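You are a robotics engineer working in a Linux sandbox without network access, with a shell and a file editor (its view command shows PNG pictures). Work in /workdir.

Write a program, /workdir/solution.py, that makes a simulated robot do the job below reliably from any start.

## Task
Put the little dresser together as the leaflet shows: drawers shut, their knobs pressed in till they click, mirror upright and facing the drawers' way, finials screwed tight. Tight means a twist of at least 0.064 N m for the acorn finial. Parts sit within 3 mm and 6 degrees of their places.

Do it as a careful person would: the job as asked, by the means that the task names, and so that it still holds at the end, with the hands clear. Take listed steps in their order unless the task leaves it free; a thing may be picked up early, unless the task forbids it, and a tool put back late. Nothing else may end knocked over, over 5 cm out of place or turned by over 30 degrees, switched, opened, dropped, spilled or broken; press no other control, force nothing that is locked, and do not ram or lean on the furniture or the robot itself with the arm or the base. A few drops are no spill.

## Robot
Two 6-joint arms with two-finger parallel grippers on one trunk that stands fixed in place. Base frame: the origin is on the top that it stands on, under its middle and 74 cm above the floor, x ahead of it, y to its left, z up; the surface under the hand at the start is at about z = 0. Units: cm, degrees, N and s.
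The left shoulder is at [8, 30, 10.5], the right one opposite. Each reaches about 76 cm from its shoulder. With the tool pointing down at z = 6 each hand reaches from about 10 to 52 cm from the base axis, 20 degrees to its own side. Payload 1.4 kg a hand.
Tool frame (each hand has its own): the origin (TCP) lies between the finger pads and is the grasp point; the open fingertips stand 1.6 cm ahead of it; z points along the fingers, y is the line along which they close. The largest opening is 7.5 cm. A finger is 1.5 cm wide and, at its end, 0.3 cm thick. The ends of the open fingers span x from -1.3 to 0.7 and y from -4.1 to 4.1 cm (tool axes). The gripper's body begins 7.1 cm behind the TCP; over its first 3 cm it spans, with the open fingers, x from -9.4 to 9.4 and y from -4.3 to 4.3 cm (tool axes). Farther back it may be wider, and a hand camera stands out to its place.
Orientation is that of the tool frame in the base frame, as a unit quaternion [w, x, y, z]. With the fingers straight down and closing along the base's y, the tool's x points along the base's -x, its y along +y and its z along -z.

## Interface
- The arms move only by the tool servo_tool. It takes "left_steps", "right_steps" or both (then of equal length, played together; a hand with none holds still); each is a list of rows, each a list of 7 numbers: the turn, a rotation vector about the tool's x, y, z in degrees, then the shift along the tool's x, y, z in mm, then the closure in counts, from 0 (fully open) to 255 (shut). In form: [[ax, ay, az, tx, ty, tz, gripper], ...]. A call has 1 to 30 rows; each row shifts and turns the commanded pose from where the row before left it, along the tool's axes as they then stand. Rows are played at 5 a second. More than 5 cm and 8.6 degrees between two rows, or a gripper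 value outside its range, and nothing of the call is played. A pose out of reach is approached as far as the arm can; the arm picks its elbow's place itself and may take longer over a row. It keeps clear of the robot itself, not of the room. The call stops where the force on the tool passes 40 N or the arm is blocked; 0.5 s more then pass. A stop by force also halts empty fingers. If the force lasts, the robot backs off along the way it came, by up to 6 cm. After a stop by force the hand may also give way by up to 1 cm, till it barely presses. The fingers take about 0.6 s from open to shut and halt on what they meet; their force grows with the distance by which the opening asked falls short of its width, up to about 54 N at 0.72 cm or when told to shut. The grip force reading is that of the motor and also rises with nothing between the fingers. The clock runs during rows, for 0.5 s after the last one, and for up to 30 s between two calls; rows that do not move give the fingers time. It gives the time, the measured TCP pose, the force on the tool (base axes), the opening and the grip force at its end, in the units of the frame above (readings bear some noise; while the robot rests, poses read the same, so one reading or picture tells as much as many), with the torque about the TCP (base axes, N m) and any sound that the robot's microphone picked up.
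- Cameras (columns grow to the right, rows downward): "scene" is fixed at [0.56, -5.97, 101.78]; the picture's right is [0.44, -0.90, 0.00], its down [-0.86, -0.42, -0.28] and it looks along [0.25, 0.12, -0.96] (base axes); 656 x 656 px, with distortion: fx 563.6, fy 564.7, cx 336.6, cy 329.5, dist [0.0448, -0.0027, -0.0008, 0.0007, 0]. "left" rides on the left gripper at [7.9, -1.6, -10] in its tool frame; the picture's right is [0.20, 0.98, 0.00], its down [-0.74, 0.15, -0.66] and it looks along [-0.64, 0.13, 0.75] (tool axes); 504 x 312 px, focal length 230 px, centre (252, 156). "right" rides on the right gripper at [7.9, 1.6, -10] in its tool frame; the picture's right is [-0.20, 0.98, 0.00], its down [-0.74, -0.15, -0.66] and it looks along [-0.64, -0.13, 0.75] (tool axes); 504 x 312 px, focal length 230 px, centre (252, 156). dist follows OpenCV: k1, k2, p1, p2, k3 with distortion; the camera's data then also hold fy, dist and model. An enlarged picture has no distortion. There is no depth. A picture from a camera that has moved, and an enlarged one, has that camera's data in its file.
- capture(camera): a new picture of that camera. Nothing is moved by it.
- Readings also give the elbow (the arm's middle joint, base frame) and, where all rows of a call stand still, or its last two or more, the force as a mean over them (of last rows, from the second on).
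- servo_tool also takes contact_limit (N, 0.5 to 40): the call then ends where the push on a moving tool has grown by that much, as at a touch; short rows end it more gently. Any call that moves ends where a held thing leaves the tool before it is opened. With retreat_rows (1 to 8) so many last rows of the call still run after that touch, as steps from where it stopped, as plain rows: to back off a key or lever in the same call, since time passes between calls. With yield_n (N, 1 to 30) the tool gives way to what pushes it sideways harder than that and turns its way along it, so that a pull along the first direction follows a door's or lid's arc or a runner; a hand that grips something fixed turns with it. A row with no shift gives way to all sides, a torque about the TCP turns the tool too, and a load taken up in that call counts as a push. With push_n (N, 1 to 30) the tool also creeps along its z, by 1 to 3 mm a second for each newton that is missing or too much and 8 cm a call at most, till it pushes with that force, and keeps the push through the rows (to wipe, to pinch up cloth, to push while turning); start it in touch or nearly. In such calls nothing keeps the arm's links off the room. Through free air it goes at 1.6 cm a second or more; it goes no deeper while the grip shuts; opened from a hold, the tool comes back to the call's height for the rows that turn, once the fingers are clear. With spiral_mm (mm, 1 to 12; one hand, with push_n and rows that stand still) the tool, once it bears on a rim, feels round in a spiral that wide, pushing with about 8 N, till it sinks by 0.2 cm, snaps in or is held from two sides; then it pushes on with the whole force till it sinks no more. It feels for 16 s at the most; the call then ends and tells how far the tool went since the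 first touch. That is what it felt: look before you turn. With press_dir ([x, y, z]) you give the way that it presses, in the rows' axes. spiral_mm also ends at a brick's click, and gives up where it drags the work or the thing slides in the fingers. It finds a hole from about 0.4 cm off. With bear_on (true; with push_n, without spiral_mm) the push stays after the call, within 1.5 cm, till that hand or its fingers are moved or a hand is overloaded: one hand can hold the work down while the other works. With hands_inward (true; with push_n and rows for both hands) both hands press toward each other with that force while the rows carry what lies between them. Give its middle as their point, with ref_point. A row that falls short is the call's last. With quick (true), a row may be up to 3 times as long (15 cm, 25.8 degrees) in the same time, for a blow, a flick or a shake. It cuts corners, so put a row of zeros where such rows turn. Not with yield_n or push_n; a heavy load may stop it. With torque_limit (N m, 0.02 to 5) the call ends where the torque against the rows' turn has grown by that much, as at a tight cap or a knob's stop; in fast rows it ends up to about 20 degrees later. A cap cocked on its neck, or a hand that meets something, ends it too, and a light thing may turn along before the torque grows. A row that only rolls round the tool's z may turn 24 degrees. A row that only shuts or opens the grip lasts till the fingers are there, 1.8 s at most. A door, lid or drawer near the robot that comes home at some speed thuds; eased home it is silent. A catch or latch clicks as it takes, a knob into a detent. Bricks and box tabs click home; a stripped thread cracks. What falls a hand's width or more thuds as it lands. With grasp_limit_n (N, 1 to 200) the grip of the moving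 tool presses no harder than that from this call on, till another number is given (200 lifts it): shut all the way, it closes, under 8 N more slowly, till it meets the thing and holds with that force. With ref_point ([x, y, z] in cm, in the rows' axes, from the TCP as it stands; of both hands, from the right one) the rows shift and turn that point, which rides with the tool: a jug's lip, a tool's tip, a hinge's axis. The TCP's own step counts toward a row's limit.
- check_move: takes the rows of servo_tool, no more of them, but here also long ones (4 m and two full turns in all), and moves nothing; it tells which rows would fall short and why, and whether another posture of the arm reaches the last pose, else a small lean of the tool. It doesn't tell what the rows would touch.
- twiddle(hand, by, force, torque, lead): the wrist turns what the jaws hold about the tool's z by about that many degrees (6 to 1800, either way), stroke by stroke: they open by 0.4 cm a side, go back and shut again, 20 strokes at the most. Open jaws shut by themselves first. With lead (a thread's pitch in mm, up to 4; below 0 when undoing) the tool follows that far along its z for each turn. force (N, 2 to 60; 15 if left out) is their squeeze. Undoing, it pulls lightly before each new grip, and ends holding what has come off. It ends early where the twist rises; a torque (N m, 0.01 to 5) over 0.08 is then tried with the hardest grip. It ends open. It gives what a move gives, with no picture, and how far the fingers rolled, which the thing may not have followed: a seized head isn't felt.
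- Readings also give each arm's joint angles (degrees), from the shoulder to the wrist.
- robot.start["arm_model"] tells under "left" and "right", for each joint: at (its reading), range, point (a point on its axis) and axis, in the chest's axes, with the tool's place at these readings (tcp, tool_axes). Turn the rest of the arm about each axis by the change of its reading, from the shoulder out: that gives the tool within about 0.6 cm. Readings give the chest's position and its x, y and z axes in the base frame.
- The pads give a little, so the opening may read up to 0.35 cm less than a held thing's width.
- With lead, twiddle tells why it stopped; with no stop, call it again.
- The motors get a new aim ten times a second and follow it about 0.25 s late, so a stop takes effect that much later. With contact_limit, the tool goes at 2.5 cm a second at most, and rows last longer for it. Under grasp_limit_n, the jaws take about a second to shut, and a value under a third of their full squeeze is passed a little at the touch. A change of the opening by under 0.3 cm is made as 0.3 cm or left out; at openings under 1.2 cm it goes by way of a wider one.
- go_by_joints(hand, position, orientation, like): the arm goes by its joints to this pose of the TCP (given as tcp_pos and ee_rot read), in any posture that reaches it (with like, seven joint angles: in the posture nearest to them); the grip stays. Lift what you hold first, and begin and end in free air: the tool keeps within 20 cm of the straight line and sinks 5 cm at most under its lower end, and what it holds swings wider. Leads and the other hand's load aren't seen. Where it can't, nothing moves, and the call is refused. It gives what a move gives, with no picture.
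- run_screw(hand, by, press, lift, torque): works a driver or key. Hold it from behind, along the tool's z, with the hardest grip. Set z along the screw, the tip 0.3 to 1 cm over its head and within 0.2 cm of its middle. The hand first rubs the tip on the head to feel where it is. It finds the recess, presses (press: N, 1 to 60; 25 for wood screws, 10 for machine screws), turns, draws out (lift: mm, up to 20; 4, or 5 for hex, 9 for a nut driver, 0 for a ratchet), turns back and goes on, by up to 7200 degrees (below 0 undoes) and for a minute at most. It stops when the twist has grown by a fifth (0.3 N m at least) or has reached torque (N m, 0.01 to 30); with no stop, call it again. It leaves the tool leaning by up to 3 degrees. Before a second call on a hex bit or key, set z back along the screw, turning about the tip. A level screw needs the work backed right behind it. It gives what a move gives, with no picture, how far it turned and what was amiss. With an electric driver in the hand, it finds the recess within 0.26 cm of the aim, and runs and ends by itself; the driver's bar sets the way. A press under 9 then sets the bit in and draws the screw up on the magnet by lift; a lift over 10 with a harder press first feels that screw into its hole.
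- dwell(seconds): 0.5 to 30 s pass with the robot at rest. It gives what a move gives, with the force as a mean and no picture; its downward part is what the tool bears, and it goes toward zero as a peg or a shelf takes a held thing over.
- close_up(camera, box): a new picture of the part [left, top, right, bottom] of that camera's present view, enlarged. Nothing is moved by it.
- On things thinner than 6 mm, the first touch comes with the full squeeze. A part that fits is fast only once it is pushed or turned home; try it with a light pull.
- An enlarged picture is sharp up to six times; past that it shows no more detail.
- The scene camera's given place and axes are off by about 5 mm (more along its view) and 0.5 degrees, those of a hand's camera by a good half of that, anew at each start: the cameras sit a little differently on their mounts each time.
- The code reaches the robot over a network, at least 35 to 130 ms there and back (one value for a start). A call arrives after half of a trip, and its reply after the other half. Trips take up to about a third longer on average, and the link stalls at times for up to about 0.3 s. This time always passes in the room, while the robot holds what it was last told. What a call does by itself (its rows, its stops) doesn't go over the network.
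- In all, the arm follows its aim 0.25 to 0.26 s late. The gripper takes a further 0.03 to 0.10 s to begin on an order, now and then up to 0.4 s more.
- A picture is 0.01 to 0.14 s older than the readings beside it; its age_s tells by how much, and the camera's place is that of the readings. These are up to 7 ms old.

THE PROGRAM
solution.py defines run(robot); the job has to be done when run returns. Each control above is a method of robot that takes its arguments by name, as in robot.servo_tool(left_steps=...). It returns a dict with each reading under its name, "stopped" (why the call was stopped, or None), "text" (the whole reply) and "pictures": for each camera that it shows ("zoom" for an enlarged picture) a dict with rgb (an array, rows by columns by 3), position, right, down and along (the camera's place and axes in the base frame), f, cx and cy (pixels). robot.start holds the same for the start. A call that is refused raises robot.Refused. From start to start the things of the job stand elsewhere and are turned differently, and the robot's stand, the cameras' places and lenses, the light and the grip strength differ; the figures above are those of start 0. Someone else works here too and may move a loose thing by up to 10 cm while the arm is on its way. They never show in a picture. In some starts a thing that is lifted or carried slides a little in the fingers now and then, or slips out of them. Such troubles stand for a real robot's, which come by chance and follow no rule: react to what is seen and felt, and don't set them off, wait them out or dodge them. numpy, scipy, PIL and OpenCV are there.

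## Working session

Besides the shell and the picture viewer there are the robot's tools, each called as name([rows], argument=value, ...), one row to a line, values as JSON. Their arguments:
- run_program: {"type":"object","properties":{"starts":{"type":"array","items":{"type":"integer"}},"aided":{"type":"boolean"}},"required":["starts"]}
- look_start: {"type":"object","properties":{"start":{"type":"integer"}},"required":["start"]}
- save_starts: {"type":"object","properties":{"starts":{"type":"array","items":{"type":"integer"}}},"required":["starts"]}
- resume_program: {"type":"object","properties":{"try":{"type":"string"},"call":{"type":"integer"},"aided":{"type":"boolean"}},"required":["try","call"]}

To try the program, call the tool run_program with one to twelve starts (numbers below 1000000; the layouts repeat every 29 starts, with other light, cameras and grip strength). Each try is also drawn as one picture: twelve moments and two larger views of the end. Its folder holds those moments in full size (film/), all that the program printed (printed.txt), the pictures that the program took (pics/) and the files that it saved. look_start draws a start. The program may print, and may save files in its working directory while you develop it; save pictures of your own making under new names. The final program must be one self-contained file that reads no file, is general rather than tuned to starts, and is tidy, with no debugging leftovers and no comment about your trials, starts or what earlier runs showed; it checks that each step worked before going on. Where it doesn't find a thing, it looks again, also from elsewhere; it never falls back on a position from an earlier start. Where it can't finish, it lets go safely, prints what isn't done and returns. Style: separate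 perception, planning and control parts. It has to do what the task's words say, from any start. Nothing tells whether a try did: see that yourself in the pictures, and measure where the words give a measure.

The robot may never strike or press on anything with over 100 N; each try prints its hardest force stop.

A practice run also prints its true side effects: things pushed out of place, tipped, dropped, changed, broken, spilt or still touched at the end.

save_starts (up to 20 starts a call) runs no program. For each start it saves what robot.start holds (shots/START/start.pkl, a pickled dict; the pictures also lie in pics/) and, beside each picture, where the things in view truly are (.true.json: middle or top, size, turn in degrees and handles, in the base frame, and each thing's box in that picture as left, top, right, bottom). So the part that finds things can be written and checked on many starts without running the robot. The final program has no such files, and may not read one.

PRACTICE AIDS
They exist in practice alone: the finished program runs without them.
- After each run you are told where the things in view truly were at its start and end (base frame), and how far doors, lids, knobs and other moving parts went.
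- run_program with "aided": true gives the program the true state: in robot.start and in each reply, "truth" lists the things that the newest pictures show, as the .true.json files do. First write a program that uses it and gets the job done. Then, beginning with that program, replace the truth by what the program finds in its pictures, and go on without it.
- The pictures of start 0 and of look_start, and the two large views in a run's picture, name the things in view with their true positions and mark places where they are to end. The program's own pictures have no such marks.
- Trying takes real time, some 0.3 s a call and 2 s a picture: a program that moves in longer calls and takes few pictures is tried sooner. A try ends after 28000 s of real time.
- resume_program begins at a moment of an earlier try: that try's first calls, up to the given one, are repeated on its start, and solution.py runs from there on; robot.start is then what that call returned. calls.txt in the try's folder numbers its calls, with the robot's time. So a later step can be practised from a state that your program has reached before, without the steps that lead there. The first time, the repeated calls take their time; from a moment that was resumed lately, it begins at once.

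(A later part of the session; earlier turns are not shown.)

```bash
cd /workdir; cat src/55_skills.py
```

```text
class Worker:
    """Moves that need both the eyes and the hands: going, looking, taking and putting in."""

    def __init__(self, robot):
        self.link = Link(robot)
        self.bench = Bench(self.link)
        self.planner, self.seat, self.dropped = Planner(self.bench), None, []

    @contextlib.contextmanager
    def trying(self, hand, tool):
        """If what is done at a pose of the tool goes wrong, the planner is to prefer others from then on."""
        self.planner.failures.append((hand, tool))
        yield
        self.planner.failures.pop()

    def travel(self, hand, goal, insist=True):
        """Goes round everything to a posture. If need be, the other arm makes way."""
        self.unbrace(hand)
        if insist and not hand.other.load:
            self.make_way(hand, [hand.kinematics.forward(goal)], 1.0)
        for margin, yielding in ((1.5, False), (1.5, True), (0.8, False)):
            if yielding and not (insist and not hand.other.load and self.rest(hand.other)):
                continue
            way = self.planner.room(hand).path(hand.posture, goal, margin)
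            if way is not None:
                with contextlib.suppress(Guarded):
                    return hand.follow(way[1:], 0.8)
        raise Barred(f'the {hand.side} arm found no free way')

    def rest(self, hand):
        """Draws an arm back over its own base. Tells whether it had to move."""
        self.unbrace(hand)
        if np.abs(hand.posture - REST).max() < 5:
            return False
        self.travel(hand, REST, insist=False)
        return True

    def open_up(self, hand, gap):
        """Sets the gap of an empty hand, after taking it to where there is room for that."""
        self.unbrace(hand)
        back = self.planner.room(hand, gap).way_out(hand.posture, 1.6) if gap > hand.gap + 0.3 else None
        if back is not None and back.any():
            hand.glide(pose(back) @ hand.pose, pace=0.4)
        hand.set_gap(gap)

    def make_way(self, hand, tools, margin=4.0):
        """Sends the other arm to rest unless it is well clear of where a hand is to work."""
        joints = hand.kinematics.solve(np.array(tools))
        if bead_gaps(np.concatenate(hand.body.spheres(joints, hand.gap)[:3], 1), hand.other.bulk()).min() < margin:
            self.rest(hand.other)

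    def watch(self, hand, points, **wishes):
        """Takes a hand's camera to where it sees some points. Tells whether it got to such a place."""
        goal = self.planner.vantage(hand, points, **wishes)
        with contextlib.suppress(Barred):
            if goal is not None and np.abs(goal - hand.posture).max() > 0.2:
                self.travel(hand, goal, insist=False)
            return goal is not None
        return False

    def look(self, hands, subjects, points=None, wide=True, doubt=1.0, also=(), least=0.33):
        """Measures some parts in new pictures, and some more if they show. Tells whether any was seen, and all of the first."""
        views = [self.bench.view(hand) for hand in hands if wide]
        views += [view for view in (self.bench.close_view(hand, points) for hand in hands if points is not None) if view]
        parts = list(dict.fromkeys([*subjects, *also]))
        for part in parts:
            part.loosen(doubt)
        seen = self.bench.measure(views, parts, least) if views else []
        return bool(seen) and set(subjects) <= set(seen)

    def free_hands(self, point):
        """The hands that hold nothing, the one nearer to a point first."""
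        return sorted((hand for hand in self.link.hands if not hand.load), key=lambda hand: norm(hand.kinematics.points[0] - point))

    def inspect(self, part):
        """Looks at a part from close above, to be sure of it and of how it lies. Tells whether it is there."""
        bench, thought = self.bench, (part.parent, part.local, part.play)
        for hand, toward in itertools.product(self.free_hands(part.middle), (-EZ, EY - EZ)):
            if not self.watch(hand, np.vstack([part.surroundings(1.5), part.surroundings(-0.5)]), toward=2 * toward):
                continue
            wide = bench.view(hand)
            if part.parent is bench.board and part.kind in (RAIL, MIRROR):
                bench.try_leans(part, [wide])
            part.loosen(3)
            least = 0.5 if part.parent or part.kind.turned else 0.65
            if part in bench.measure([wide], [part], least) or bench.find(part, [wide], part.middle, 6):
                if not part.kind.turned or part not in bench.loose():
                    return True
                close = bench.close_view(hand, part.surroundings(0.8))
                if close and (bench.lodge(part) or bench.orient(part, [close]) > 0.6):
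                    part.loosen(4 if part.play else 1)
                    if part in bench.measure([wide, close], [part], 0.5):
                        return True
            part.known, (part.parent, part.local, part.play) = True, thought
        part.known = False
        return False

    def search(self, part):
        """Looks for a part with every camera from afar, then in its holders, then over each stretch of the bench in turn."""
        bench, last, shunned, part.known = self.bench, part.middle, [], False
        for hand in self.link.hands:
            self.rest(hand)
        if self.spot(part, bench.all_views(), bench.board.middle, 48, shunned):
            return
        for frame, play in bench.holders(part):
            part.ride(bench.board, frame, play)
            if self.inspect(part):
                return
        if self.spot(part, bench.overhead_views((-40, -12)), apply(bench.board.pose, (0, -26, 0)), 46, shunned):
            return
        stretches = apply(bench.board.pose, [(x, y, 0) for x in (0, 18, -18, 35, -35) for y in (-14, -1, 12, -32)])
        for middle in sorted(stretches, key=lambda point: norm(point - last)):
            hand = self.free_hands(middle)[0]
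            if (self.watch(hand, middle + 7 * np.array([EX, -EX, EY, -EY]), toward=-2 * EZ)
                    and self.spot(part, [bench.view(hand)], middle, 18, shunned)):
                return
        raise Trouble(f'the {part.name} was not found')

    def spot(self, part, views, middle, radius, shunned):
        """Inspects what looks like a part in some views, near a point. False leads join the shunned places."""
        self.bench.measure(views)
        views = [view.frozen() for view in views]
        for _ in range(3):
            if not self.bench.find(part, views, middle, radius, shunned):
                break
            shunned.append(part.middle)
            if self.inspect(part):
                return True
        return False

    def locate(self, part):
        """Makes sure of where a part lies, unless it hangs."""
        if not (self.bench.swings(part) or part.known and self.inspect(part)):
            self.search(part)

    def review(self):
        """Looks whether the loose things are still where they were, and finds those that are not. Returns the ones that moved."""
        places = {part: part.middle for part in self.bench.missing(self.bench.loose())}
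        for part in places:
            self.locate(part)
        return [part for part, place in places.items() if norm(part.middle - place) > 1.5]

    def take(self, part, choice, force=30):
        """Closes a hand on a part."""
        hand, grip = choice.hand, choice.grip
        with self.trying(hand, choice.start @ grip.tool):
            self.approach(part, choice)
            self.close_on(hand, part, grip, force)
        held = inverse(hand.pose) @ part.pose
        axis, point = held[:3, :3] @ grip.axis, apply(held, grip.point)
        held = shift(y=-point[1]) @ turn_about(point, np.cross(axis, EY), angle_between(axis, EY)) @ held
        part.ride(hand.node, hand.pose @ held, ((0.2, 0.08, 0.2), (1.5, 3.0, 1.5)), inverse(held))
        hand.load = part

    def approach(self, part, choice):
        """Brings the open fingers round a part, looking at it, and at what else may have been moved, on the way.

        The hung mirror may be hidden by a post or a finial, which then guides the hand."""
        hand, grip = choice.hand, choice.grip
        part.place(choice.start)
        planned = part.pose
        for first in (True, False):
            self.make_way(hand, [planned @ grip.tool])
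            self.open_up(hand, grip.width + self.planner.SPARE)
            back = self.planner.room(hand).retreat(hand.kinematics.solve(planned @ grip.tool), 3.5)
            self.travel(hand, hand.reach(pose(back) @ planned @ grip.tool))
            postures = np.array([hand.joints, hand.other.joints])
            for moved in self.review() if first else []:
                raise Trouble(f'the {moved.name} has been moved')
            if np.abs(postures - [hand.joints, hand.other.joints]).max() < 1:
                break
            part.place(planned)
        subjects, also = ([], [part] + self.bench.posts + self.bench.finials) if self.bench.swings(part) else ([part], [])
        for first in (True, False):
            near = apply(part.pose, grip.point + 2.2 * np.array(list(itertools.product((-1, 1), repeat=3))))
            if not self.look([hand], subjects, near if not first or part.kind.turned else None, first, 1.0 if first else 0.4, also, 0.48):
                self.locate(part)
                raise Trouble(f'the {part.name} is not where it was')
            if first:
                hand.glide(pose(unit(back) * max(norm(back) - 1.6, 1.9)) @ part.pose @ grip.tool)
        hand.settle(part.pose @ grip.tool, tolerance=0.15 if part.kind.turned else 0.2, tries=3 + 2 * part.kind.turned)

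    def close_on(self, hand, part, grip, force):
        """Shuts the fingers on a part, above what it lies on. Their gap tells if they have caught a knob's holder instead."""
        gap = hand.gap
        for rise in (0.05, 0.1, 0.2, 0.3):
            shut = moved_beads(hand.pose[None], finger_beads(grip.width - PAD_GIVE))
            if box_gaps(shut, self.planner.obstacles([part]))[0] < 0.2 + 0.08 * (part.kind is KNOB):
                hand.glide(shift(z=rise) @ part.pose @ grip.tool)
        hand.set_gap(0, force)
        for _ in range(3):
            if part.kind is KNOB and part.parent is self.bench.board and hand.gap > grip.width - 0.075:
                hand.set_gap(round(gap, 1))
                higher = shift(z=0.17) @ hand.pose
                hand.settle(higher, tolerance=0.07)
                hand.set_gap(0, force)
        if not -0.55 < hand.gap - grip.width < 0.3:
            self.let_go(hand, grip.width)
            self.locate(part)
            raise Trouble(f'the fingers missed the {part.name}')

    def lift(self, hand):
        """Raises what a hand has taken, gently at first in case the fingers have caught something fixed."""
        low, name = hand.pose, hand.load.name
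        for rise, pace, least in ((1.5, 0.2, -0.5), (LIFT, 0.3, 1.2)):
            hand.glide(shift(z=rise) @ low, pace=pace, free=False)
            moved = (hand.pose - low)[:3, 3]
            if moved[2] < least or norm(moved[:2]) > 0.8 + 0.3 * moved[2]:
                self.planner.failures.append((hand, low))
                hand.glide(low, pace=0.2, free=False)
                self.let_go(hand)
                raise Trouble(f'the {name} would not lift')
        hand.settle(shift(z=LIFT + min(self.bench.follow_load(hand), 1.5)) @ low, tolerance=0.5, tries=2)

    def let_go(self, hand, width=None, retreat=None):
        """Opens the fingers a little and draws them off whatever they held, through some poses if given."""
        part, hand.load = hand.load, None
        if part and part.parent is hand.node and not self.bench.lodge(part):
            part.lay(self.bench.resting(part))
        hand.relax()
        hand.set_gap(min((width or hand.gap + 0.2) + self.planner.SPARE, OPEN))
        hand.glide(*retreat or [pose(self.planner.room(hand).retreat(hand.posture, 2.0)) @ hand.pose], pace=0.4)

    def set_down(self, hand, end):
        """Lowers a hand's load into a pose, and lets go once it is down."""
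        part = hand.load

        def tool(rise):
            return shift(z=rise) @ end @ inverse(part.local)

        with self.trying(hand, tool(0)):
            self.make_way(hand, [tool(0)])
            self.travel(hand, hand.reach(tool(LIFT)))
            self.bench.follow_load(hand)
            if not any(self.look([hand], [part], part.corners, doubt=doubt) for doubt in (1, 4)):
                raise Trouble(f'the {part.name} is not in the hand as it should be')
            hand.settle(tool(2.5), apply(end, part.shape.middle), 0.15, 3)
            hand.glide(tool(0.5), pace=0.15, free=False)
            if norm((hand.pose - tool(0.5))[:3, 3]) < 0.5:
                hand.settle(tool(0.5), tolerance=0.12)
            hand.glide(tool(-0.05), pace=0.08, free=False)
            for sway in (0.2, 0.5):
                if (hand.pose - tool(0))[2, 3] > 0.45:
                    hand.press(tool(0), -2.0 * EZ, part.middle, sway, 14)
                    hand.relax()
            if (hand.pose - tool(0))[2, 3] > 0.6:
                hand.glide(tool(LIFT), free=False)
                raise Trouble(f'the {part.name} would not go down')
        part.lay(end)
        self.bench.lodge(part)
        self.let_go(hand)

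    def move(self, part, choice):
        """Takes a part and sets it down elsewhere."""
        self.take(part, choice)
        self.lift(choice.hand)
        self.set_down(choice.hand, choice.end)

    def nudge(self, part):
        """Pushes a finial out of a place where no grip fits."""
        plan, thought = part.kind is FINIAL and self.planner.sweep(part), part.middle
        if not plan:
            for other in self.bench.loose():
                if norm(other.middle - thought) < 13:
                    self.locate(other)
            raise Trouble(f'the {part.name} cannot be brought into reach')
        hand, tools = plan
        with self.trying(hand, tools[0]):
            self.make_way(hand, tools)
            self.unbrace(hand)
            hand.set_gap(0, 15)
            self.travel(hand, hand.reach(shift(z=2.5) @ tools[0]))
            if self.look([hand], [part], part.surroundings(1.5), least=0.48):
                start, end = shift(*(part.middle - thought)[:2]) @ tools
                hand.glide(shift(z=2.0) @ start, start)
                hand.glide(end, pace=0.06, free=False)
                part.lay(pose((end - start)[:3, 3] * 0.7) @ part.pose)
                hand.glide(shift(z=3.0) @ blend(start, end, 0.85))

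    def put_away(self, hand):
        """Sets a hand's load down on a free place. Tells whether there is one that suits the grip."""
        end = self.planner.drop_off(hand)
        if end is not None:
            self.set_down(hand, end)
        return end is not None

    def pick_up(self, part, ends, hands, liking, force):
        """Gets a part into a hand, with a grip that suits some poses. If need be, it is first set down elsewhere."""
        for hand in self.link.hands:
            choice = hand.load is part and hand in hands and self.planner.go_on(hand, ends, liking)
            if choice:
                return choice
            if hand.load and not self.put_away(hand):
                raise Trouble(f'there is no place for the {hand.load.name}')
        for _ in range(4):
            if not part.known or part.parent is None:
                self.locate(part)
            choice = self.planner.choose(part, ends, hands, liking)
            if choice:
                self.take(part, choice, force)
                self.lift(choice.hand)
                return choice
            choice = self.planner.station(part, ends, hands, liking, self.planner.work_zones([])[:1])
            if choice:
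                self.move(part, choice)
            else:
                self.nudge(part)
        raise Trouble(f'no grip suits the {part.name}')

    def fetch(self, seat, hands, hover, until, liking=None, force=30, before=0.0):
        """Carries a part to its line, or so far before that, hover short of the seat. The grip lets it go in as far as until."""
        choice = self.pick_up(seat.part, seat.stages(hover, until, before), hands, liking, force)
        hand, self.seat, seat.until = choice.hand, seat, until
        seat.local = seat.local @ inverse(seat.pose(until)) @ choice.end
        if seat.cornered:
            self.planner.pick_corner(hand, seat)
        self.make_way(hand, [seat.tool(short) for short in (hover, until)])
        goal = seat.stages(hover, until, before)[0] @ inverse(seat.part.local)
        with self.trying(hand, goal):
            if distance(hand.pose, goal)[0] < 3.5 and distance(hand.pose, goal)[1] < 15:
                hand.glide(goal)
            else:
                self.travel(hand, hand.reach(goal))
        self.bench.follow_load(hand)
        return hand

    @staticmethod
    def swept(hand, tools, gap, force=np.zeros(3)):
        """Spheres that fill an arm at some poses of its tool: as they lie, and as the robot reads or, at a last push, commands them."""
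        joints = hand.reach(tools)
        read = joints - hand.offsets.at(tools)
        read = np.vstack([read, read[-1] + hand.kinematics.bending(read[-1], force)])
        return np.concatenate(hand.body.spheres(joints, gap)[:3], 1).reshape(-1, 4), hand.body.guarded(read, gap).reshape(-1, 4)

    def watch_entry(self, hand, seat, **wishes):
        """Brings the other hand's camera to where it sees a held part enter."""
        ahead = self.swept(hand, [seat.tool(seat.depth + 0.6, 1, 1), seat.tool(0)], hand.gap + 1.5)
        self.watch(hand.other, seat.landmarks(), spheres=ahead, **wishes)

    def brace(self, hand, seat, spheres, force, **wishes):
        """Holds the chest down with a hand's shut fingers, clear of some spheres. Tells whether there is room to."""
        self.unbrace(hand)
        if hand.gap > 0.2:
            hand.set_gap(0, 15)
        goal = self.planner.brace(hand, seat, spheres, force, **wishes)
        if goal is None:
            return False
        local = inverse(self.bench.chest.pose) @ hand.kinematics.forward(goal)
        self.travel(hand, hand.reach(shift(z=2.0) @ self.bench.chest.pose @ local), insist=False)
        if not self.look([hand], [self.bench.chest]) and self.bench.missing([self.bench.chest]):
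            raise Trouble('the chest is not where it was')
        hand.bracing = self.bench.chest.pose @ local
        hand.glide(hand.bracing, pace=0.12, free=False)
        spot = apply(hand.bracing, FINGERTIP)
        for push in (6, force):
            hand.press(hand.bracing, -push * EZ, spot, rows=6)
            if norm(apply(hand.pose, FINGERTIP) - spot) > 0.9:
                raise Trouble('the fingers find no hold on the chest')
        return True

    @staticmethod
    def unbrace(hand):
        if hand.bracing is not None:
            hand.bracing = None
            hand.relax()
            hand.glide(shift(z=2.0) @ hand.pose, pace=0.3)

    def check(self, seat, first=False):
        """Measures a part against its seat with both hands' cameras."""
        subjects = [seat.part] + (self.bench.posts if seat.part is self.bench.mirror else [seat.base])
        carriers = [node for node in seat.base.chain() if node is not self.bench.board]
        if seat.base in self.bench.posts:
            carriers += self.bench.posts + [self.bench.mirror]
        if self.look(self.link.hands, subjects, seat.landmarks(1.2), first, 1.0 if first else 0.5, carriers):
            return
        for hand in self.link.hands:
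            if hand.load is seat.part:
                self.bench.follow_load(hand)
        if not self.look(self.link.hands, subjects, seat.landmarks(1.2), True, 3.0, carriers):
            raise Trouble(f'the {seat.part.name} or its seat is not where it was')

    def size_up(self, hand, seat):
        """Measures a held part before it goes in, and sets it down again if the fingers would be in its way."""
        self.check(seat, first=True)
        if box_gaps(moved_beads(seat.tool(seat.until)[None], finger_beads(hand.gap)), self.planner.obstacles())[0] < 0.1:
            self.unbrace(hand.other)
            self.put_away(hand)
            raise Trouble(f'the {seat.part.name} sits badly in the hand')

    def line_up(self, hand, seat, *stage, tolerance=0.1):
        """Brings a held part to a stage of its way, in free air."""
        for _ in range(3):
            hand.settle(seat.tool(*stage), apply(seat.pose(*stage), seat.tip), tolerance, 3)
            self.check(seat)
            aim = seat.pose(*stage)
            miss = apply(aim, seat.tip) - apply(seat.part.pose, seat.tip)
            if norm(np.cross(miss, seat.way_in)) < 1.3 * tolerance and norm(miss) < 0.25 and seat.part.angle_to(aim) < 2:
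                break

    def enter(self, hand, seat, force, firm):
        """Lets a held part find its opening, with a light push that sways more and more, and a firm one once it sinks.

        A turned part that misses is then offered nearer or farther, for that is what the hand's camera tells least well."""
        self.size_up(hand, seat)
        turned = seat.part.kind.turned
        for farther in (0, 0, -0.3, 0.25, -0.45, 0.4, -0.15, 0.1):
            if turned:
                seat.offset = farther * unit((seat.entry - hand.camera.pose[:3, 3]) @ seat.pose()[:3, :3] * (1, 1, 0))
            self.line_up(hand, seat, seat.depth + 0.35, 1, 1)
            hand.glide(seat.tool(seat.depth - 0.15, 1, 1), pace=0.06, free=False)
            for sway in (0.1, 0.25, 0.45):
                if seat.short() > seat.depth - 0.28:
                    hand.press(seat.tool(min(seat.short(), seat.depth) - 0.2, turned), force * seat.way_in, seat.entry, sway, 14)
            if seat.depth - seat.catch - 0.15 < seat.short() < seat.depth - 0.12:
                hand.press(seat.tool(seat.depth - seat.catch - 0.3, turned), firm * seat.way_in, seat.entry, 0.1, 12)
            if self.caught(hand, seat):
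                return
        raise Trouble(f'the {seat.part.name} would not go in')

    def hook_in(self, hand, seat, force, forces=()):
        """Lands a held part on its leading corner, draws that against the walls, sinks it and sets the part straight.

        With further forces, it is pushed home as well."""
        self.size_up(hand, seat)
        for share in (0.4, 0.3, 0.5) * 3:
            self.line_up(hand, seat, seat.depth + 0.6, 1, 1, tolerance=0.12)
            tip, down = apply(seat.pose(seat.depth), seat.tip), force * seat.way_in
            drawing = -share * force * seat.pose()[:3, :3] @ seat.inward
            hand.glide(seat.tool(seat.depth - 0.3, 1, 1), pace=0.06, free=False)
            hand.press(seat.tool(seat.depth - 0.35, 1, 1), 0.4 * down, tip, rows=5)
            hand.press(seat.tool(seat.depth - 0.4, -0.4, 1), 0.4 * down + drawing, tip, rows=10)
            for stage, sway in (((seat.depth - 0.6, -0.4, 1), 0.2), ((seat.depth - 0.7, -0.4, 0), 0.1)):
                if norm(seat.aside()) < 0.8:
                    hand.press(seat.tool(*stage), down + 0.7 * drawing, tip, sway, 14)
            if self.caught(hand, seat):
                if not forces or self.push_home(hand, seat, forces):
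                    return
                self.draw_back(hand, seat)
        raise Trouble(f'the {seat.part.name} would not go in')

    def caught(self, hand, seat):
        """Tells whether a held part has found its opening. If not, it is drawn back.

        A finial that does not sit just as it should on its stud is first looked at from another side as well."""
        self.check(seat)
        if seat.part.kind is FINIAL and not (seat.caught and seat.short() > 0.55 and norm(seat.aside()) < 0.25):
            self.watch_entry(hand, seat, across=[seat.entry - hand.other.camera.pose[:3, 3], EZ])
            self.check(seat, first=True)
        if seat.caught:
            return True
        self.draw_back(hand, seat)
        return False

    @staticmethod
    def draw_back(hand, seat):
        hand.relax()
        hand.glide(pose((seat.short(seat.tip) - seat.depth - 0.5) * seat.way_in) @ hand.pose, pace=0.12, free=False)

    def push_home(self, hand, seat, forces):
        """Pushes a held part on, harder and harder. Tells whether it is then seen in its place."""
        for force in forces:
            hand.press(seat.tool(-0.05), force * seat.way_in, seat.entry, 0.15, 12)
            self.check(seat)
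            if seat.short() < (0.1 if force < 10 else 0.2) or seat.short() > seat.depth - 0.2:
                break
        return seat.short() < 0.3 and seat.part.angle_to(seat.pose()) < 3.5

    def leave(self, hand, seat, retreat=None):
        """Lets go of a part in its seat."""
        seat.part.ride(seat.base, seat.pose(max(seat.short(), 0)), seat.play, pose(seat.mouth))
        self.let_go(hand, retreat=retreat)

    def stroke(self, hand, finial, swing, squeeze):
        """Grips a finial, swings round it, opens and comes back. Returns the torque at the end of the swing, or None if it missed."""
        tools, gap, torque = pose(apply(finial.pose, finial.kind.head)) @ np.array(swing), hand.gap, None
        hand.settle(tools[0], tolerance=0.22, tries=2)
        try:
            hand.set_gap(0, squeeze)
            if hand.gap > 2.0:
                hand.glide(*tools[1:], pace=1.1, free=False)
                torque = np.mean([self.link.call('dwell', seconds=0.5)[hand.side + '_moment'][2] for _ in range(1 + 2 * (squeeze > 10))])
        finally:
            hand.set_gap(round(gap, 1))
        if torque is not None:
            hand.glide(*tools[::-1], pace=1.3)
        return torque

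    def lose(self, part):
        """Notes that a part has fallen and has to be searched for."""
        part.lay(self.bench.resting(part))
        part.known = False
        self.dropped.append(part)

    def ease_off(self):
        """Takes all strain off the hands, and draws them and their loads back from the dresser."""
        for hand in sorted(self.link.hands, key=lambda hand: hand.bracing is not None):
            if hand.bracing is not None:
                self.planner.failures.append((hand, hand.bracing))
            for action in (Hand.relax, self.unbrace, self.free_load):
                with contextlib.suppress(Trouble):
                    action(hand)

    def free_load(self, hand):
        """Gets a hand's load out of its seat. The chest is let go, and so is a finial on its stud, which would pull the post along."""
        part, seat = hand.load, self.seat
        if part is self.bench.chest:
            self.let_go(hand)
        elif part and hand.gap < 0.3:
            hand.load = None
            self.lose(part)
        elif part and seat and seat.part is part and -1 < seat.short() < seat.depth + 1 and norm(seat.aside()) < 1.5:
            with contextlib.suppress(Trouble):
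                self.check(seat, first=True)
            if part.kind is FINIAL and seat.caught:
                self.leave(hand, seat)
            elif seat.short() < seat.depth + 0.3:
                self.draw_back(hand, seat)

    def recover(self, afresh):
        """Sees how things stand after trouble. Afresh, what the hands hold, bar the mirror, is set down to be taken anew."""
        self.ease_off()
        self.bench.follow_board()
        while self.dropped:
            self.search(self.dropped.pop())
        self.review()
        for hand in self.link.hands:
            if afresh and hand.load not in (None, self.bench.mirror):
                self.put_away(hand)
```

```bash
cd /workdir; cat src/60_job.py
```

```text
# ======================================================================================================
# The job
# ======================================================================================================

TIGHT = 0.1  # N m: the twist to be felt on a finial, with a margin over the 0.064 asked for
OPEN_PLAY = (0.06, 0.4, 0.08), (0.5, 0.3, 0.6)  # cm and degrees that a drawer may be off in its runners
SHUT_PLAY = (0.06, 0.14, 0.08), (0.5, 0.3, 0.6)  # and once it is shut
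SETBACKS = (Trouble, ArithmeticError, LookupError, TypeError, ValueError, StopIteration)


class Job(Worker):
    """The leaflet's steps. After trouble each is begun again, and goes on from what has been reached."""

    def __init__(self, robot):
        super().__init__(robot)
        self.shutting, self.pressed, self.clicked = {}, [], []

    def survey(self):
        bench = self.bench
        if not bench.board.known:
            views = bench.find_board()
            if bench.find(bench.chest, views, bench.board.middle, 14):
                for finial in bench.finials:
                    bench.find(finial, views, apply(bench.board.pose, (25, -5, 0)), 24)
        if not bench.chest.known:
            self.search(bench.chest)
        for finial in sorted(bench.finials, key=lambda part: not part.known):
            with contextlib.suppress(Trouble):
                self.locate(finial)

    def set_chest(self):
        """Slides the chest to where both arms can work on it, with its front toward the robot."""
        chest = self.bench.chest
        if not chest.known:
            self.search(chest)
        for _ in range(6):
            route = self.planner.chest_route()
            self.clear(self.planner.work_zones(route))
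            if not route:
                return
            choice = self.planner.drag(route)
            if choice is None:
                raise Trouble('the chest cannot be reached')
            hand = choice.hand
            self.take(chest, choice, 45)
            self.make_way(hand, [frame @ choice.grip.tool for frame in choice.end[::4]])
            hand.glide(*[frame @ inverse(chest.local) for frame in choice.end], pace=0.5, free=False)
            self.let_go(hand)
            if not self.look([hand], [chest], doubt=2, least=0.48):
                self.locate(chest)

    def clear(self, zones):
        """Moves the parts that lie about out of some zones, where a hand can get at them."""
        for part in self.bench.loose()[1:]:
            if part.parent is None and box_gaps(moved_beads(part.pose[None], part.kind.beads), zones)[0] < 0.3:
                self.locate(part)
                choice = self.planner.station(part, zones=zones)
                if choice:
                    self.move(part, choice)

    def drawer_seat(self, index):
        return Seat(self.bench.drawers[index], self.bench.chest, shift((5.3, -5.3)[index], -5.635, 4.02), EY, (0, 9.63, 0), 9.63,
                    0.8, OPEN_PLAY, (1.5, 0, 0), (0, 0, 0.1))

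    def put_drawer(self, index):
        """Slides a drawer in by its front. At the right one the wrist leans away, to leave room for the other arm."""
        seat, hand = self.drawer_seat(index), self.link.left
        if seat.part.parent is seat.base:
            return self.shut_again(seat)
        lean = 0.25 * (index == 0)
        self.fetch(seat, [hand], seat.depth + 1.8, 3.0, lambda tool: -1.5 * abs(tool[:3, 2] @ seat.base.pose[:3, 0] - lean))
        grip = inverse(seat.part.local)
        lifting = [shift(z=rise) @ turn_about((0, -0.25, 2.1), EX, tilt) @ grip for rise, tilt in ((1.5, 5), (3.0, 15), (4.2, 25))]
        shutting = self.shutting[seat.part] = shift(0, -1.25, 1.0) @ turn(EX, 25) @ pose(axes=grip[:3, :3]) @ pose(-FINGERTIP)
        ahead = [seat.pose(3.0) @ tool for tool in [grip] + lifting] + [seat.pose() @ shutting]
        self.hold_chest(hand.other, seat, self.swept(hand, ahead, 3.0, 5 * seat.way_in), 14)
        self.enter(hand, seat, 1.5, 1.5)
        for short in (6.0, 3.0):
            hand.glide(seat.tool(short), pace=0.15, free=False)
            if seat.short() > short + 0.5:
                hand.press(seat.tool(short), 1.5 * seat.way_in, seat.entry, 0.3, 14)
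                hand.relax()
        self.check(seat)
        if seat.short() > 5:
            raise Trouble('the drawer jams')
        seat.local = shift(z=-0.15) @ seat.local
        self.leave(hand, seat, [seat.part.pose @ tool for tool in lifting])
        self.check(seat, first=True)
        return self.shut_drawer(hand, seat, shutting)

    def hold_chest(self, hand, *arguments, **wishes):
        if not self.brace(hand, *arguments, **wishes):
            self.planner.failures.append((hand.other, hand.other.pose))
            raise Trouble('there is no room to hold the chest down')

    def shut_drawer(self, hand, seat, shutting):
        """Pushes a drawer in with the shut fingers, which have a given pose in its frame."""
        before = seat.pose(seat.short() + 0.9) @ shutting
        hand.glide(shift(z=max(hand.pose[2, 3] - before[2, 3], 2.2)) @ before)
        hand.set_gap(0, 15)
        hand.glide(before)
        hand.glide(seat.pose() @ shutting, pace=0.12, free=False)
        for force in (3, 7, 12):
            hand.press(seat.pose() @ shutting, force * seat.way_in, apply(seat.pose() @ shutting, FINGERTIP))
            seat.part.place(seat.pose(np.clip((seat.pose() @ shutting - hand.pose)[:3, 3] @ seat.way_in, 0, 3)))
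            hand.relax()
            self.check(seat, first=True)
            if seat.short() < 0.15:
                break
        hand.glide(seat.pose(1.5) @ shutting, shift(z=2.5) @ seat.pose(1.5) @ shutting)
        self.unbrace(hand.other)
        if seat.short() > 0.25:
            raise Trouble('the drawer would not shut')

    def shut_again(self, seat):
        """Looks at a drawer in the chest, and shuts it, beside its knob, if it stands open."""
        hand, seat.local, seat.part.play = self.link.left, shift(z=-0.15) @ seat.local, seat.play
        self.rest(hand.other)
        self.watch(hand, apply(seat.part.pose, list(itertools.product((-5, 5), (-3, 0), (-2, 2)))), toward=seat.way_in - EZ)
        if not any(self.look([hand], [seat.part, seat.base], doubt=doubt) for doubt in (1, 4)):
            raise Trouble('the drawer is not where it was')
        if seat.short() > 0.2:
            shutting = shift(x=-2.8) @ self.shutting[seat.part]
            self.travel(hand, hand.reach(shift(z=4) @ seat.pose(seat.short() + 0.9) @ shutting))
            self.hold_chest(hand.other, seat, self.swept(hand, [seat.pose() @ shutting], 3.0), 14)
            self.shut_drawer(hand, seat, shutting)

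    def check_drawers(self):
        for index in (0, 1):
            self.shut_again(self.drawer_seat(index))

    def knob_seat(self, index):
        return Seat(self.bench.knobs[index], self.bench.drawers[index], shift(0, -0.99, 0.1) @ turn(EX, -90), EZ, (0, 0, 0.88), 0.88,
                    0.3, ((0.02, 0.02, 0.2), (1.0, 1.0, 0)))

    def put_knob(self, index):
        """Sets a knob into its hole and presses it home. One that is in the hole already is gripped anew there."""
        seat, hand = self.knob_seat(index), self.link.left

        def liking(tool):
            along = tool[:3, 2] @ seat.way_in
            return 2 * along if along > 0.6 else -99

        if seat.part in self.clicked:
            return
        entered, seat.base.play = seat.part.parent is seat.base, SHUT_PLAY
        if entered:
            choice = self.planner.choose(seat.part, [], [hand], liking)
            if choice is None:
                raise Trouble('the knob cannot be reached')
            self.take(seat.part, choice, 54)
            seat.local = seat.local @ turn(EZ, yaw_of(inverse(seat.pose()) @ seat.part.pose))
        else:
            self.fetch(seat, [hand], seat.depth + 1.6, 0, liking, 54)
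        try:
            self.hold_chest(hand.other, seat, self.swept(hand, [seat.tool(0)], 3.5, 14 * seat.way_in), 22)
            if not entered:
                self.link.sounds.clear()
                self.enter(hand, seat, 2.0, 2.0)
            entered = True
            self.click_in(hand, seat)
        finally:
            if hand.load and (seat.caught or entered and seat.short() < seat.depth - 0.15):
                self.leave(hand, seat)
        self.check(seat)
        self.unbrace(hand.other)

    def click_in(self, hand, seat):
        """Presses a knob home till it is heard to click. After many silent rounds, it will do if it bears a light pull."""
        for forces in ((5, 8, 11, 14), (11, 14, 16, 18, 21)):
            self.pressed.append(seat.part)
            with contextlib.suppress(Blocked):
                self.press_knob(hand, seat, forces)
            self.link.play({arm: arm.easing() for arm in self.link.hands})
            if self.link.heard('snap', 'click') or self.pressed.count(seat.part) > 3 and self.bears_pull(hand, seat):
                self.clicked.append(seat.part)
                return self.check(seat, first=True)
        raise Trouble('the knob did not click')

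    def press_knob(self, hand, seat, forces):
        """Presses harder and harder, till there is a click or the chest gives way. The other hand bears down and pushes back."""
        other, start = hand.other, seat.entry
        for force in forces:
            holding = -max(22, 10 + force) * EZ - 0.7 * max(force - 7, 0) * seat.way_in
            pushing = hand.pressing(seat.tool(0), force * seat.way_in, seat.entry, 0.05, 10)
            self.link.play({hand: np.vstack([pushing] + [pushing[-1]] * 4),
                            other: other.pressing(other.bracing, holding, apply(other.bracing, FINGERTIP))})
            if self.link.heard('snap', 'click'):
                return
            self.check(seat, first=force > 8)
            if norm(seat.entry - start) > 0.7:
                return

    def bears_pull(self, hand, seat):
        """Tells whether a light pull on a knob draws its drawer along. Both are then pushed back."""
        drawer, shut, home = seat.base, seat.base.local, hand.pose
        hand.glide(pose(-0.6 * seat.way_in) @ home, pace=0.06, free=False)
        drawn = (home - hand.pose)[:3, 3] @ seat.way_in
        drawer.ride(drawer.parent, pose(-drawn / 2 * seat.way_in) @ drawer.pose, OPEN_PLAY, drawer.pivot)
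        try:
            self.check(seat, first=True)
            return drawn > 0.35 and seat.short() < 0.2
        finally:
            drawer.local, drawer.play = shut, SHUT_PLAY
            hand.press(home, 4 * seat.way_in, seat.entry, 0.1, 12)
            hand.relax()

    def rail_seat(self):
        return Seat(self.bench.rail, self.bench.chest, shift(0, 2.07, 6.6), -EZ, (0, 0, 0), 0.8, 0.4,
                    ((0.05, 0.05, 0.1), (3.0, 0.5, 0.4)), (11, 3.2, 0), (0.35, 0.3, 0), (6.0, 0.4, 0))

    def post_seat(self, index):
        return Seat(self.bench.posts[index], self.bench.chest, flat((-8.8, 8.8)[index], 2.07, 6.64, 180 * index), -EZ, (0, 0, 0), 1.95, 0.5,
                    ((0.03, 0.03, 0.15), (1.0, 1.0, 1.5)), (7, 7, 0), (0.35, 0.35, 0), (0.6, 0.6, 0))

    def put_tenon(self, seat):
        """Sets the rail or a post into the chest's top, while the other hand holds the chest down and watches."""
        if seat.part.parent is seat.base:
            return
        hand = self.fetch(seat, self.link.hands, seat.depth + 2.0, 0, force=54)
        ahead = self.swept(hand, [seat.tool(seat.depth + 0.6, 1, 1), seat.tool(0)], hand.gap + 1.5, 15 * seat.way_in)
        across = seat.entry - hand.camera.pose[:3, 3]
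        braced = self.brace(hand.other, seat, ahead, 16, blind=5.0, across=across)
        if not braced:
            self.watch_entry(hand, seat, across=across)
        self.hook_in(hand, seat, 5.0 if braced else 2.2, (5, 10, 15, 20, 27))
        self.leave(hand, seat)
        self.check(seat)
        self.unbrace(hand.other)

    def mirror_seat(self):
        return Seat(self.bench.mirror, self.bench.chest, shift(0, 2.11, 10.84), -EZ, (0, -0.04, 7.52), 2.73, 0.6,
                    ((0.1, 0.08, 0.05), (9.0, 0.3, 0.4)), (0, 2.5, 0), (0.1, 0, 0), (7.9, 0, 0))

    def put_mirror(self):
        seat, axes = self.mirror_seat(), self.bench.chest.pose[:3, :3]
        if seat.part.parent is seat.base:
            return
        hover = seat.depth + 0.8
        hand = self.fetch(seat, self.link.hands, hover, 0, force=45, before=3.0)
        self.watch_entry(hand, seat, across=axes[:, 0], toward=axes[:, 1])
        self.check(seat, first=True)
        self.pass_between(hand, seat, hover)
        self.hook_in(hand, seat, 1.5)
        self.line_up(hand, seat, 1.7)
        hand.glide(seat.tool(0), pace=0.08, free=False)
        if not self.push_home(hand, seat, (1.5, 3, 6)):
            raise Trouble('the mirror would not go into its cradles')
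        self.leave(hand, seat)
        seat.part.pivot = pose(MIRROR_PINS)
        self.see_mirror(self.link.hands, seat)

    def see_mirror(self, hands, seat):
        """Measures the hung mirror, with as much of its posts as shows."""
        standing = [part for part in self.bench.posts + self.bench.finials if seat.base in part.chain()] + [seat.base]
        if not any(self.look(hands, [seat.part], seat.landmarks(1.2), True, doubt, standing, 0.42) for doubt in (1, 3)):
            raise Trouble('the mirror is not where it was')

    def pass_between(self, hand, seat, hover):
        """Brings the mirror in between the cradles from the front."""
        for _ in range(5):
            for _ in range(2):
                hand.settle(seat.stages(hover, 0, 1.7)[0] @ inverse(seat.part.local), tries=3)
                self.check(seat)
            hand.glide(seat.tool(hover), pace=0.12, free=False)
            self.check(seat)
            if norm(seat.aside()) < 0.5 and seat.part.angle_to(seat.pose()) < 3:
                return
        raise Trouble('the mirror would not pass between the posts')

    def finial_seat(self, index):
        """The seat on a post for the finial that is on it, or else for one that is held or lies nearest."""
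        post = self.bench.posts[index]
        finial = min((part for part in self.bench.finials if part.parent is not self.bench.posts[1 - index]),
                     key=lambda part: (part.parent is None, not part.known, norm(part.middle - post.middle)))
        return Seat(finial, post, shift(z=14.45), -EZ, (0, 0, 0), 1.05, 0.31, ((0.03, 0.03, 0.2), (1.5, 1.5, 0)))

    def put_finial(self, index):
        seat = self.finial_seat(index)
        if seat.part.parent is not seat.base:
            hand = self.fetch(seat, self.link.hands, seat.depth + 2.1, 0.6, force=20)
            self.watch_entry(hand, seat, across=[seat.entry - hand.camera.pose[:3, 3], EZ])
            self.enter(hand, seat, 1.5, 4)
            self.link.sounds.clear()
            self.leave(hand, seat)
            fallen = self.link.heard('thud')
        else:
            fallen = not any(self.watch(hand, seat.landmarks(2.0), across=EZ) and self.see_finial(hand, seat, True)
                             for hand in self.free_hands(seat.entry))
        if fallen:
            self.lose(seat.part)
            raise Trouble('the finial has fallen off')
        self.screw_down(self.link.hands[index], seat)

    def see_finial(self, hand, seat, wide):
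        """Measures a finial on its stud. Tells whether it is there."""
        dresser = [self.bench.chest, self.bench.mirror] + self.bench.posts
        return any(self.look([hand], [seat.part], seat.landmarks(2.0), wide, doubt, dresser) for wide, doubt in ((wide, 0.6), (True, 2.0)))

    def screw_down(self, hand, seat):
        """Turns a finial down its stud. Once it is tight, the fingers slip on it at a twist that their squeeze sets."""
        finial, gap = seat.part, 3.6
        swing = self.planner.swing(hand, finial, gap)
        if len(swing) < 8:
            raise Trouble('there is no room to turn the finial')
        tools = pose(apply(finial.pose, finial.kind.head)) @ np.array(swing)
        self.make_way(hand, tools[::3])
        self.open_up(hand, gap)
        self.travel(hand, hand.reach(shift(z=3.0) @ tools[0] @ shift(z=-1.0)))
        self.hold_chest(hand.other, seat, self.swept(hand, tools[::3], gap), 16, blind=0.0)
        heights, idle, tight, squeeze = [], [], 0, 18
        for _ in range(1100 // len(swing)):
            if not self.see_finial(hand, seat, not heights):
                raise Trouble('the finial is not on its stud')
            heights.append(seat.short())
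            running = len(idle) < 3 or 0.14 < heights[-1] < heights[-4] - 0.03
            torque = self.stroke(hand, finial, swing, 8 if running else squeeze)
            if torque is not None and running:
                idle.append(torque)
            elif torque is not None:
                tight = tight + 1 if torque - np.median(idle[-6:]) > TIGHT else 0
                squeeze = min(squeeze + (heights[-1] < 0.2), 40)
            if tight == 2:
                break
        hand.glide(shift(z=3.0) @ hand.pose @ shift(z=-1.0), pace=0.4)
        self.unbrace(hand.other)
        if tight < 2 or heights[-1] > 0.25:
            raise Trouble('the finial would not screw down')

    def mirror_lean(self):
        return np.degrees(difference(self.bench.chest.pose, self.bench.mirror.pose)[3])

    def set_upright(self):
        """Stands the hung mirror upright, and looks from the side whether it stays so."""
        seat, lean = self.mirror_seat(), 9.0
        mirror, ahead = seat.part, seat.base.pose[:3, 1]
        choice = self.planner.choose(mirror, [seat.pose()], self.link.hands)
        if choice is None:
            raise Trouble('the mirror cannot be reached')
        hand = choice.hand
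        for count in range(7):
            self.watch(hand.other, mirror.surroundings(0), across=ahead,
                       spheres=self.swept(hand, [shift(z=rise) @ seat.pose() @ choice.grip.tool for rise in (0, 4)], 4.6))
            for _ in range(2):
                self.see_mirror([hand.other], seat)
            if abs(self.mirror_lean()) < 2.2 + 0.4 * count:
                return
            if not count and self.watch(hand, mirror.surroundings(0), toward=2 * (seat.pose() @ choice.grip.tool)[:3, 2]):
                self.look([hand], [], also=[mirror, seat.base] + self.bench.posts + self.bench.finials)
            lean = float(np.clip(lean - 0.7 * self.mirror_lean() * (count > 0), 0, 15))
            choice.start = mirror.pose
            self.take(mirror, choice, 20)
            self.rehang(hand, seat, lean)
            self.link.call('dwell', seconds=12)
        raise Trouble('the mirror will not stay upright')

    def rehang(self, hand, seat, lean):
        """Sets the mirror's pins down against the rear cheeks of the cradles, which keep it from rolling backward."""
        aim = seat.pose() @ shift(y=0.55) @ turn_about(MIRROR_PINS, EX, lean) @ inverse(seat.part.local)
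        try:
            hand.relax()
            hand.glide(shift(z=0.3) @ hand.pose, shift(z=0.3) @ aim, pace=0.08, free=False)
            hand.glide(shift(z=-0.15) @ aim, pace=0.05, free=False)
        finally:
            hand.load = None
            seat.part.ride(seat.base, seat.pose(), seat.play, pose(MIRROR_PINS))
            hand.relax()
            for gap in (1.7, 2.3, 3.2, 4.2):
                hand.set_gap(gap)
        hand.glide(pose(self.planner.room(hand).retreat(hand.posture, 2.5)) @ hand.pose, pace=0.3)

    def clear_hands(self):
        for hand in self.link.hands:
            self.rest(hand)

    def steps(self):
        def both(name, action):
            return [(f'{name} {index + 1}', functools.partial(action, index)) for index in (0, 1)]

        return [('survey', self.survey), ('chest', self.set_chest), *both('drawer', self.put_drawer), *both('knob', self.put_knob),
                ('rail', lambda: self.put_tenon(self.rail_seat())), *both('post', lambda index: self.put_tenon(self.post_seat(index))),
                ('mirror', self.put_mirror), *both('finial', self.put_finial), ('drawers shut', self.check_drawers),
                ('mirror upright', self.set_upright), ('hands clear', self.clear_hands)]

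    def attempt(self, name, step):
        """Does a step. After trouble it sees how things stand, and tries again."""
        self.planner.failures.clear()
        for count in range(7):
            try:
                if count:
                    self.recover(afresh=count > 1)
                    self.regain_chest()
                return step()
            except SETBACKS as trouble:
                print(f'{name}: {trouble}')
        raise Trouble(f'{name} failed')

    def regain_chest(self):
        """Sets the chest back if it has been moved, as long as it can be taken by its sockets."""
        bench = self.bench
        if bench.board.known and not any(post.parent is bench.chest for post in bench.posts) and len(self.planner.chest_route()) > 6:
            if all(not hand.load or self.put_away(hand) for hand in self.link.hands):
                self.set_chest()

    def give_up(self):
        """Sets down what the hands hold, and takes them clear."""
        for action in (self.ease_off, *(functools.partial(self.unload, hand) for hand in self.link.hands), self.clear_hands):
            with contextlib.suppress(*SETBACKS):
                action()

    def unload(self, hand):
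        if hand.load and not self.put_away(hand):
            part = hand.load
            spot = next(places[0] for places in itertools.islice(self.planner.places(part), 1, None) if places)
            level = apply(spot, part.shape.middle) - part.middle
            self.set_down(hand, shift(*level[:2], BOARD_TOP - part.corners[:, 2].min()) @ part.pose)


def run(robot):
    job = Job(robot)
    steps = job.steps()
    for index, (name, step) in enumerate(steps):
        try:
            job.attempt(name, step)
        except Trouble:
            job.give_up()
            print('Not done:', ', '.join(name for name, _ in steps[index:]))
            return
    print('The dresser is assembled.')
```

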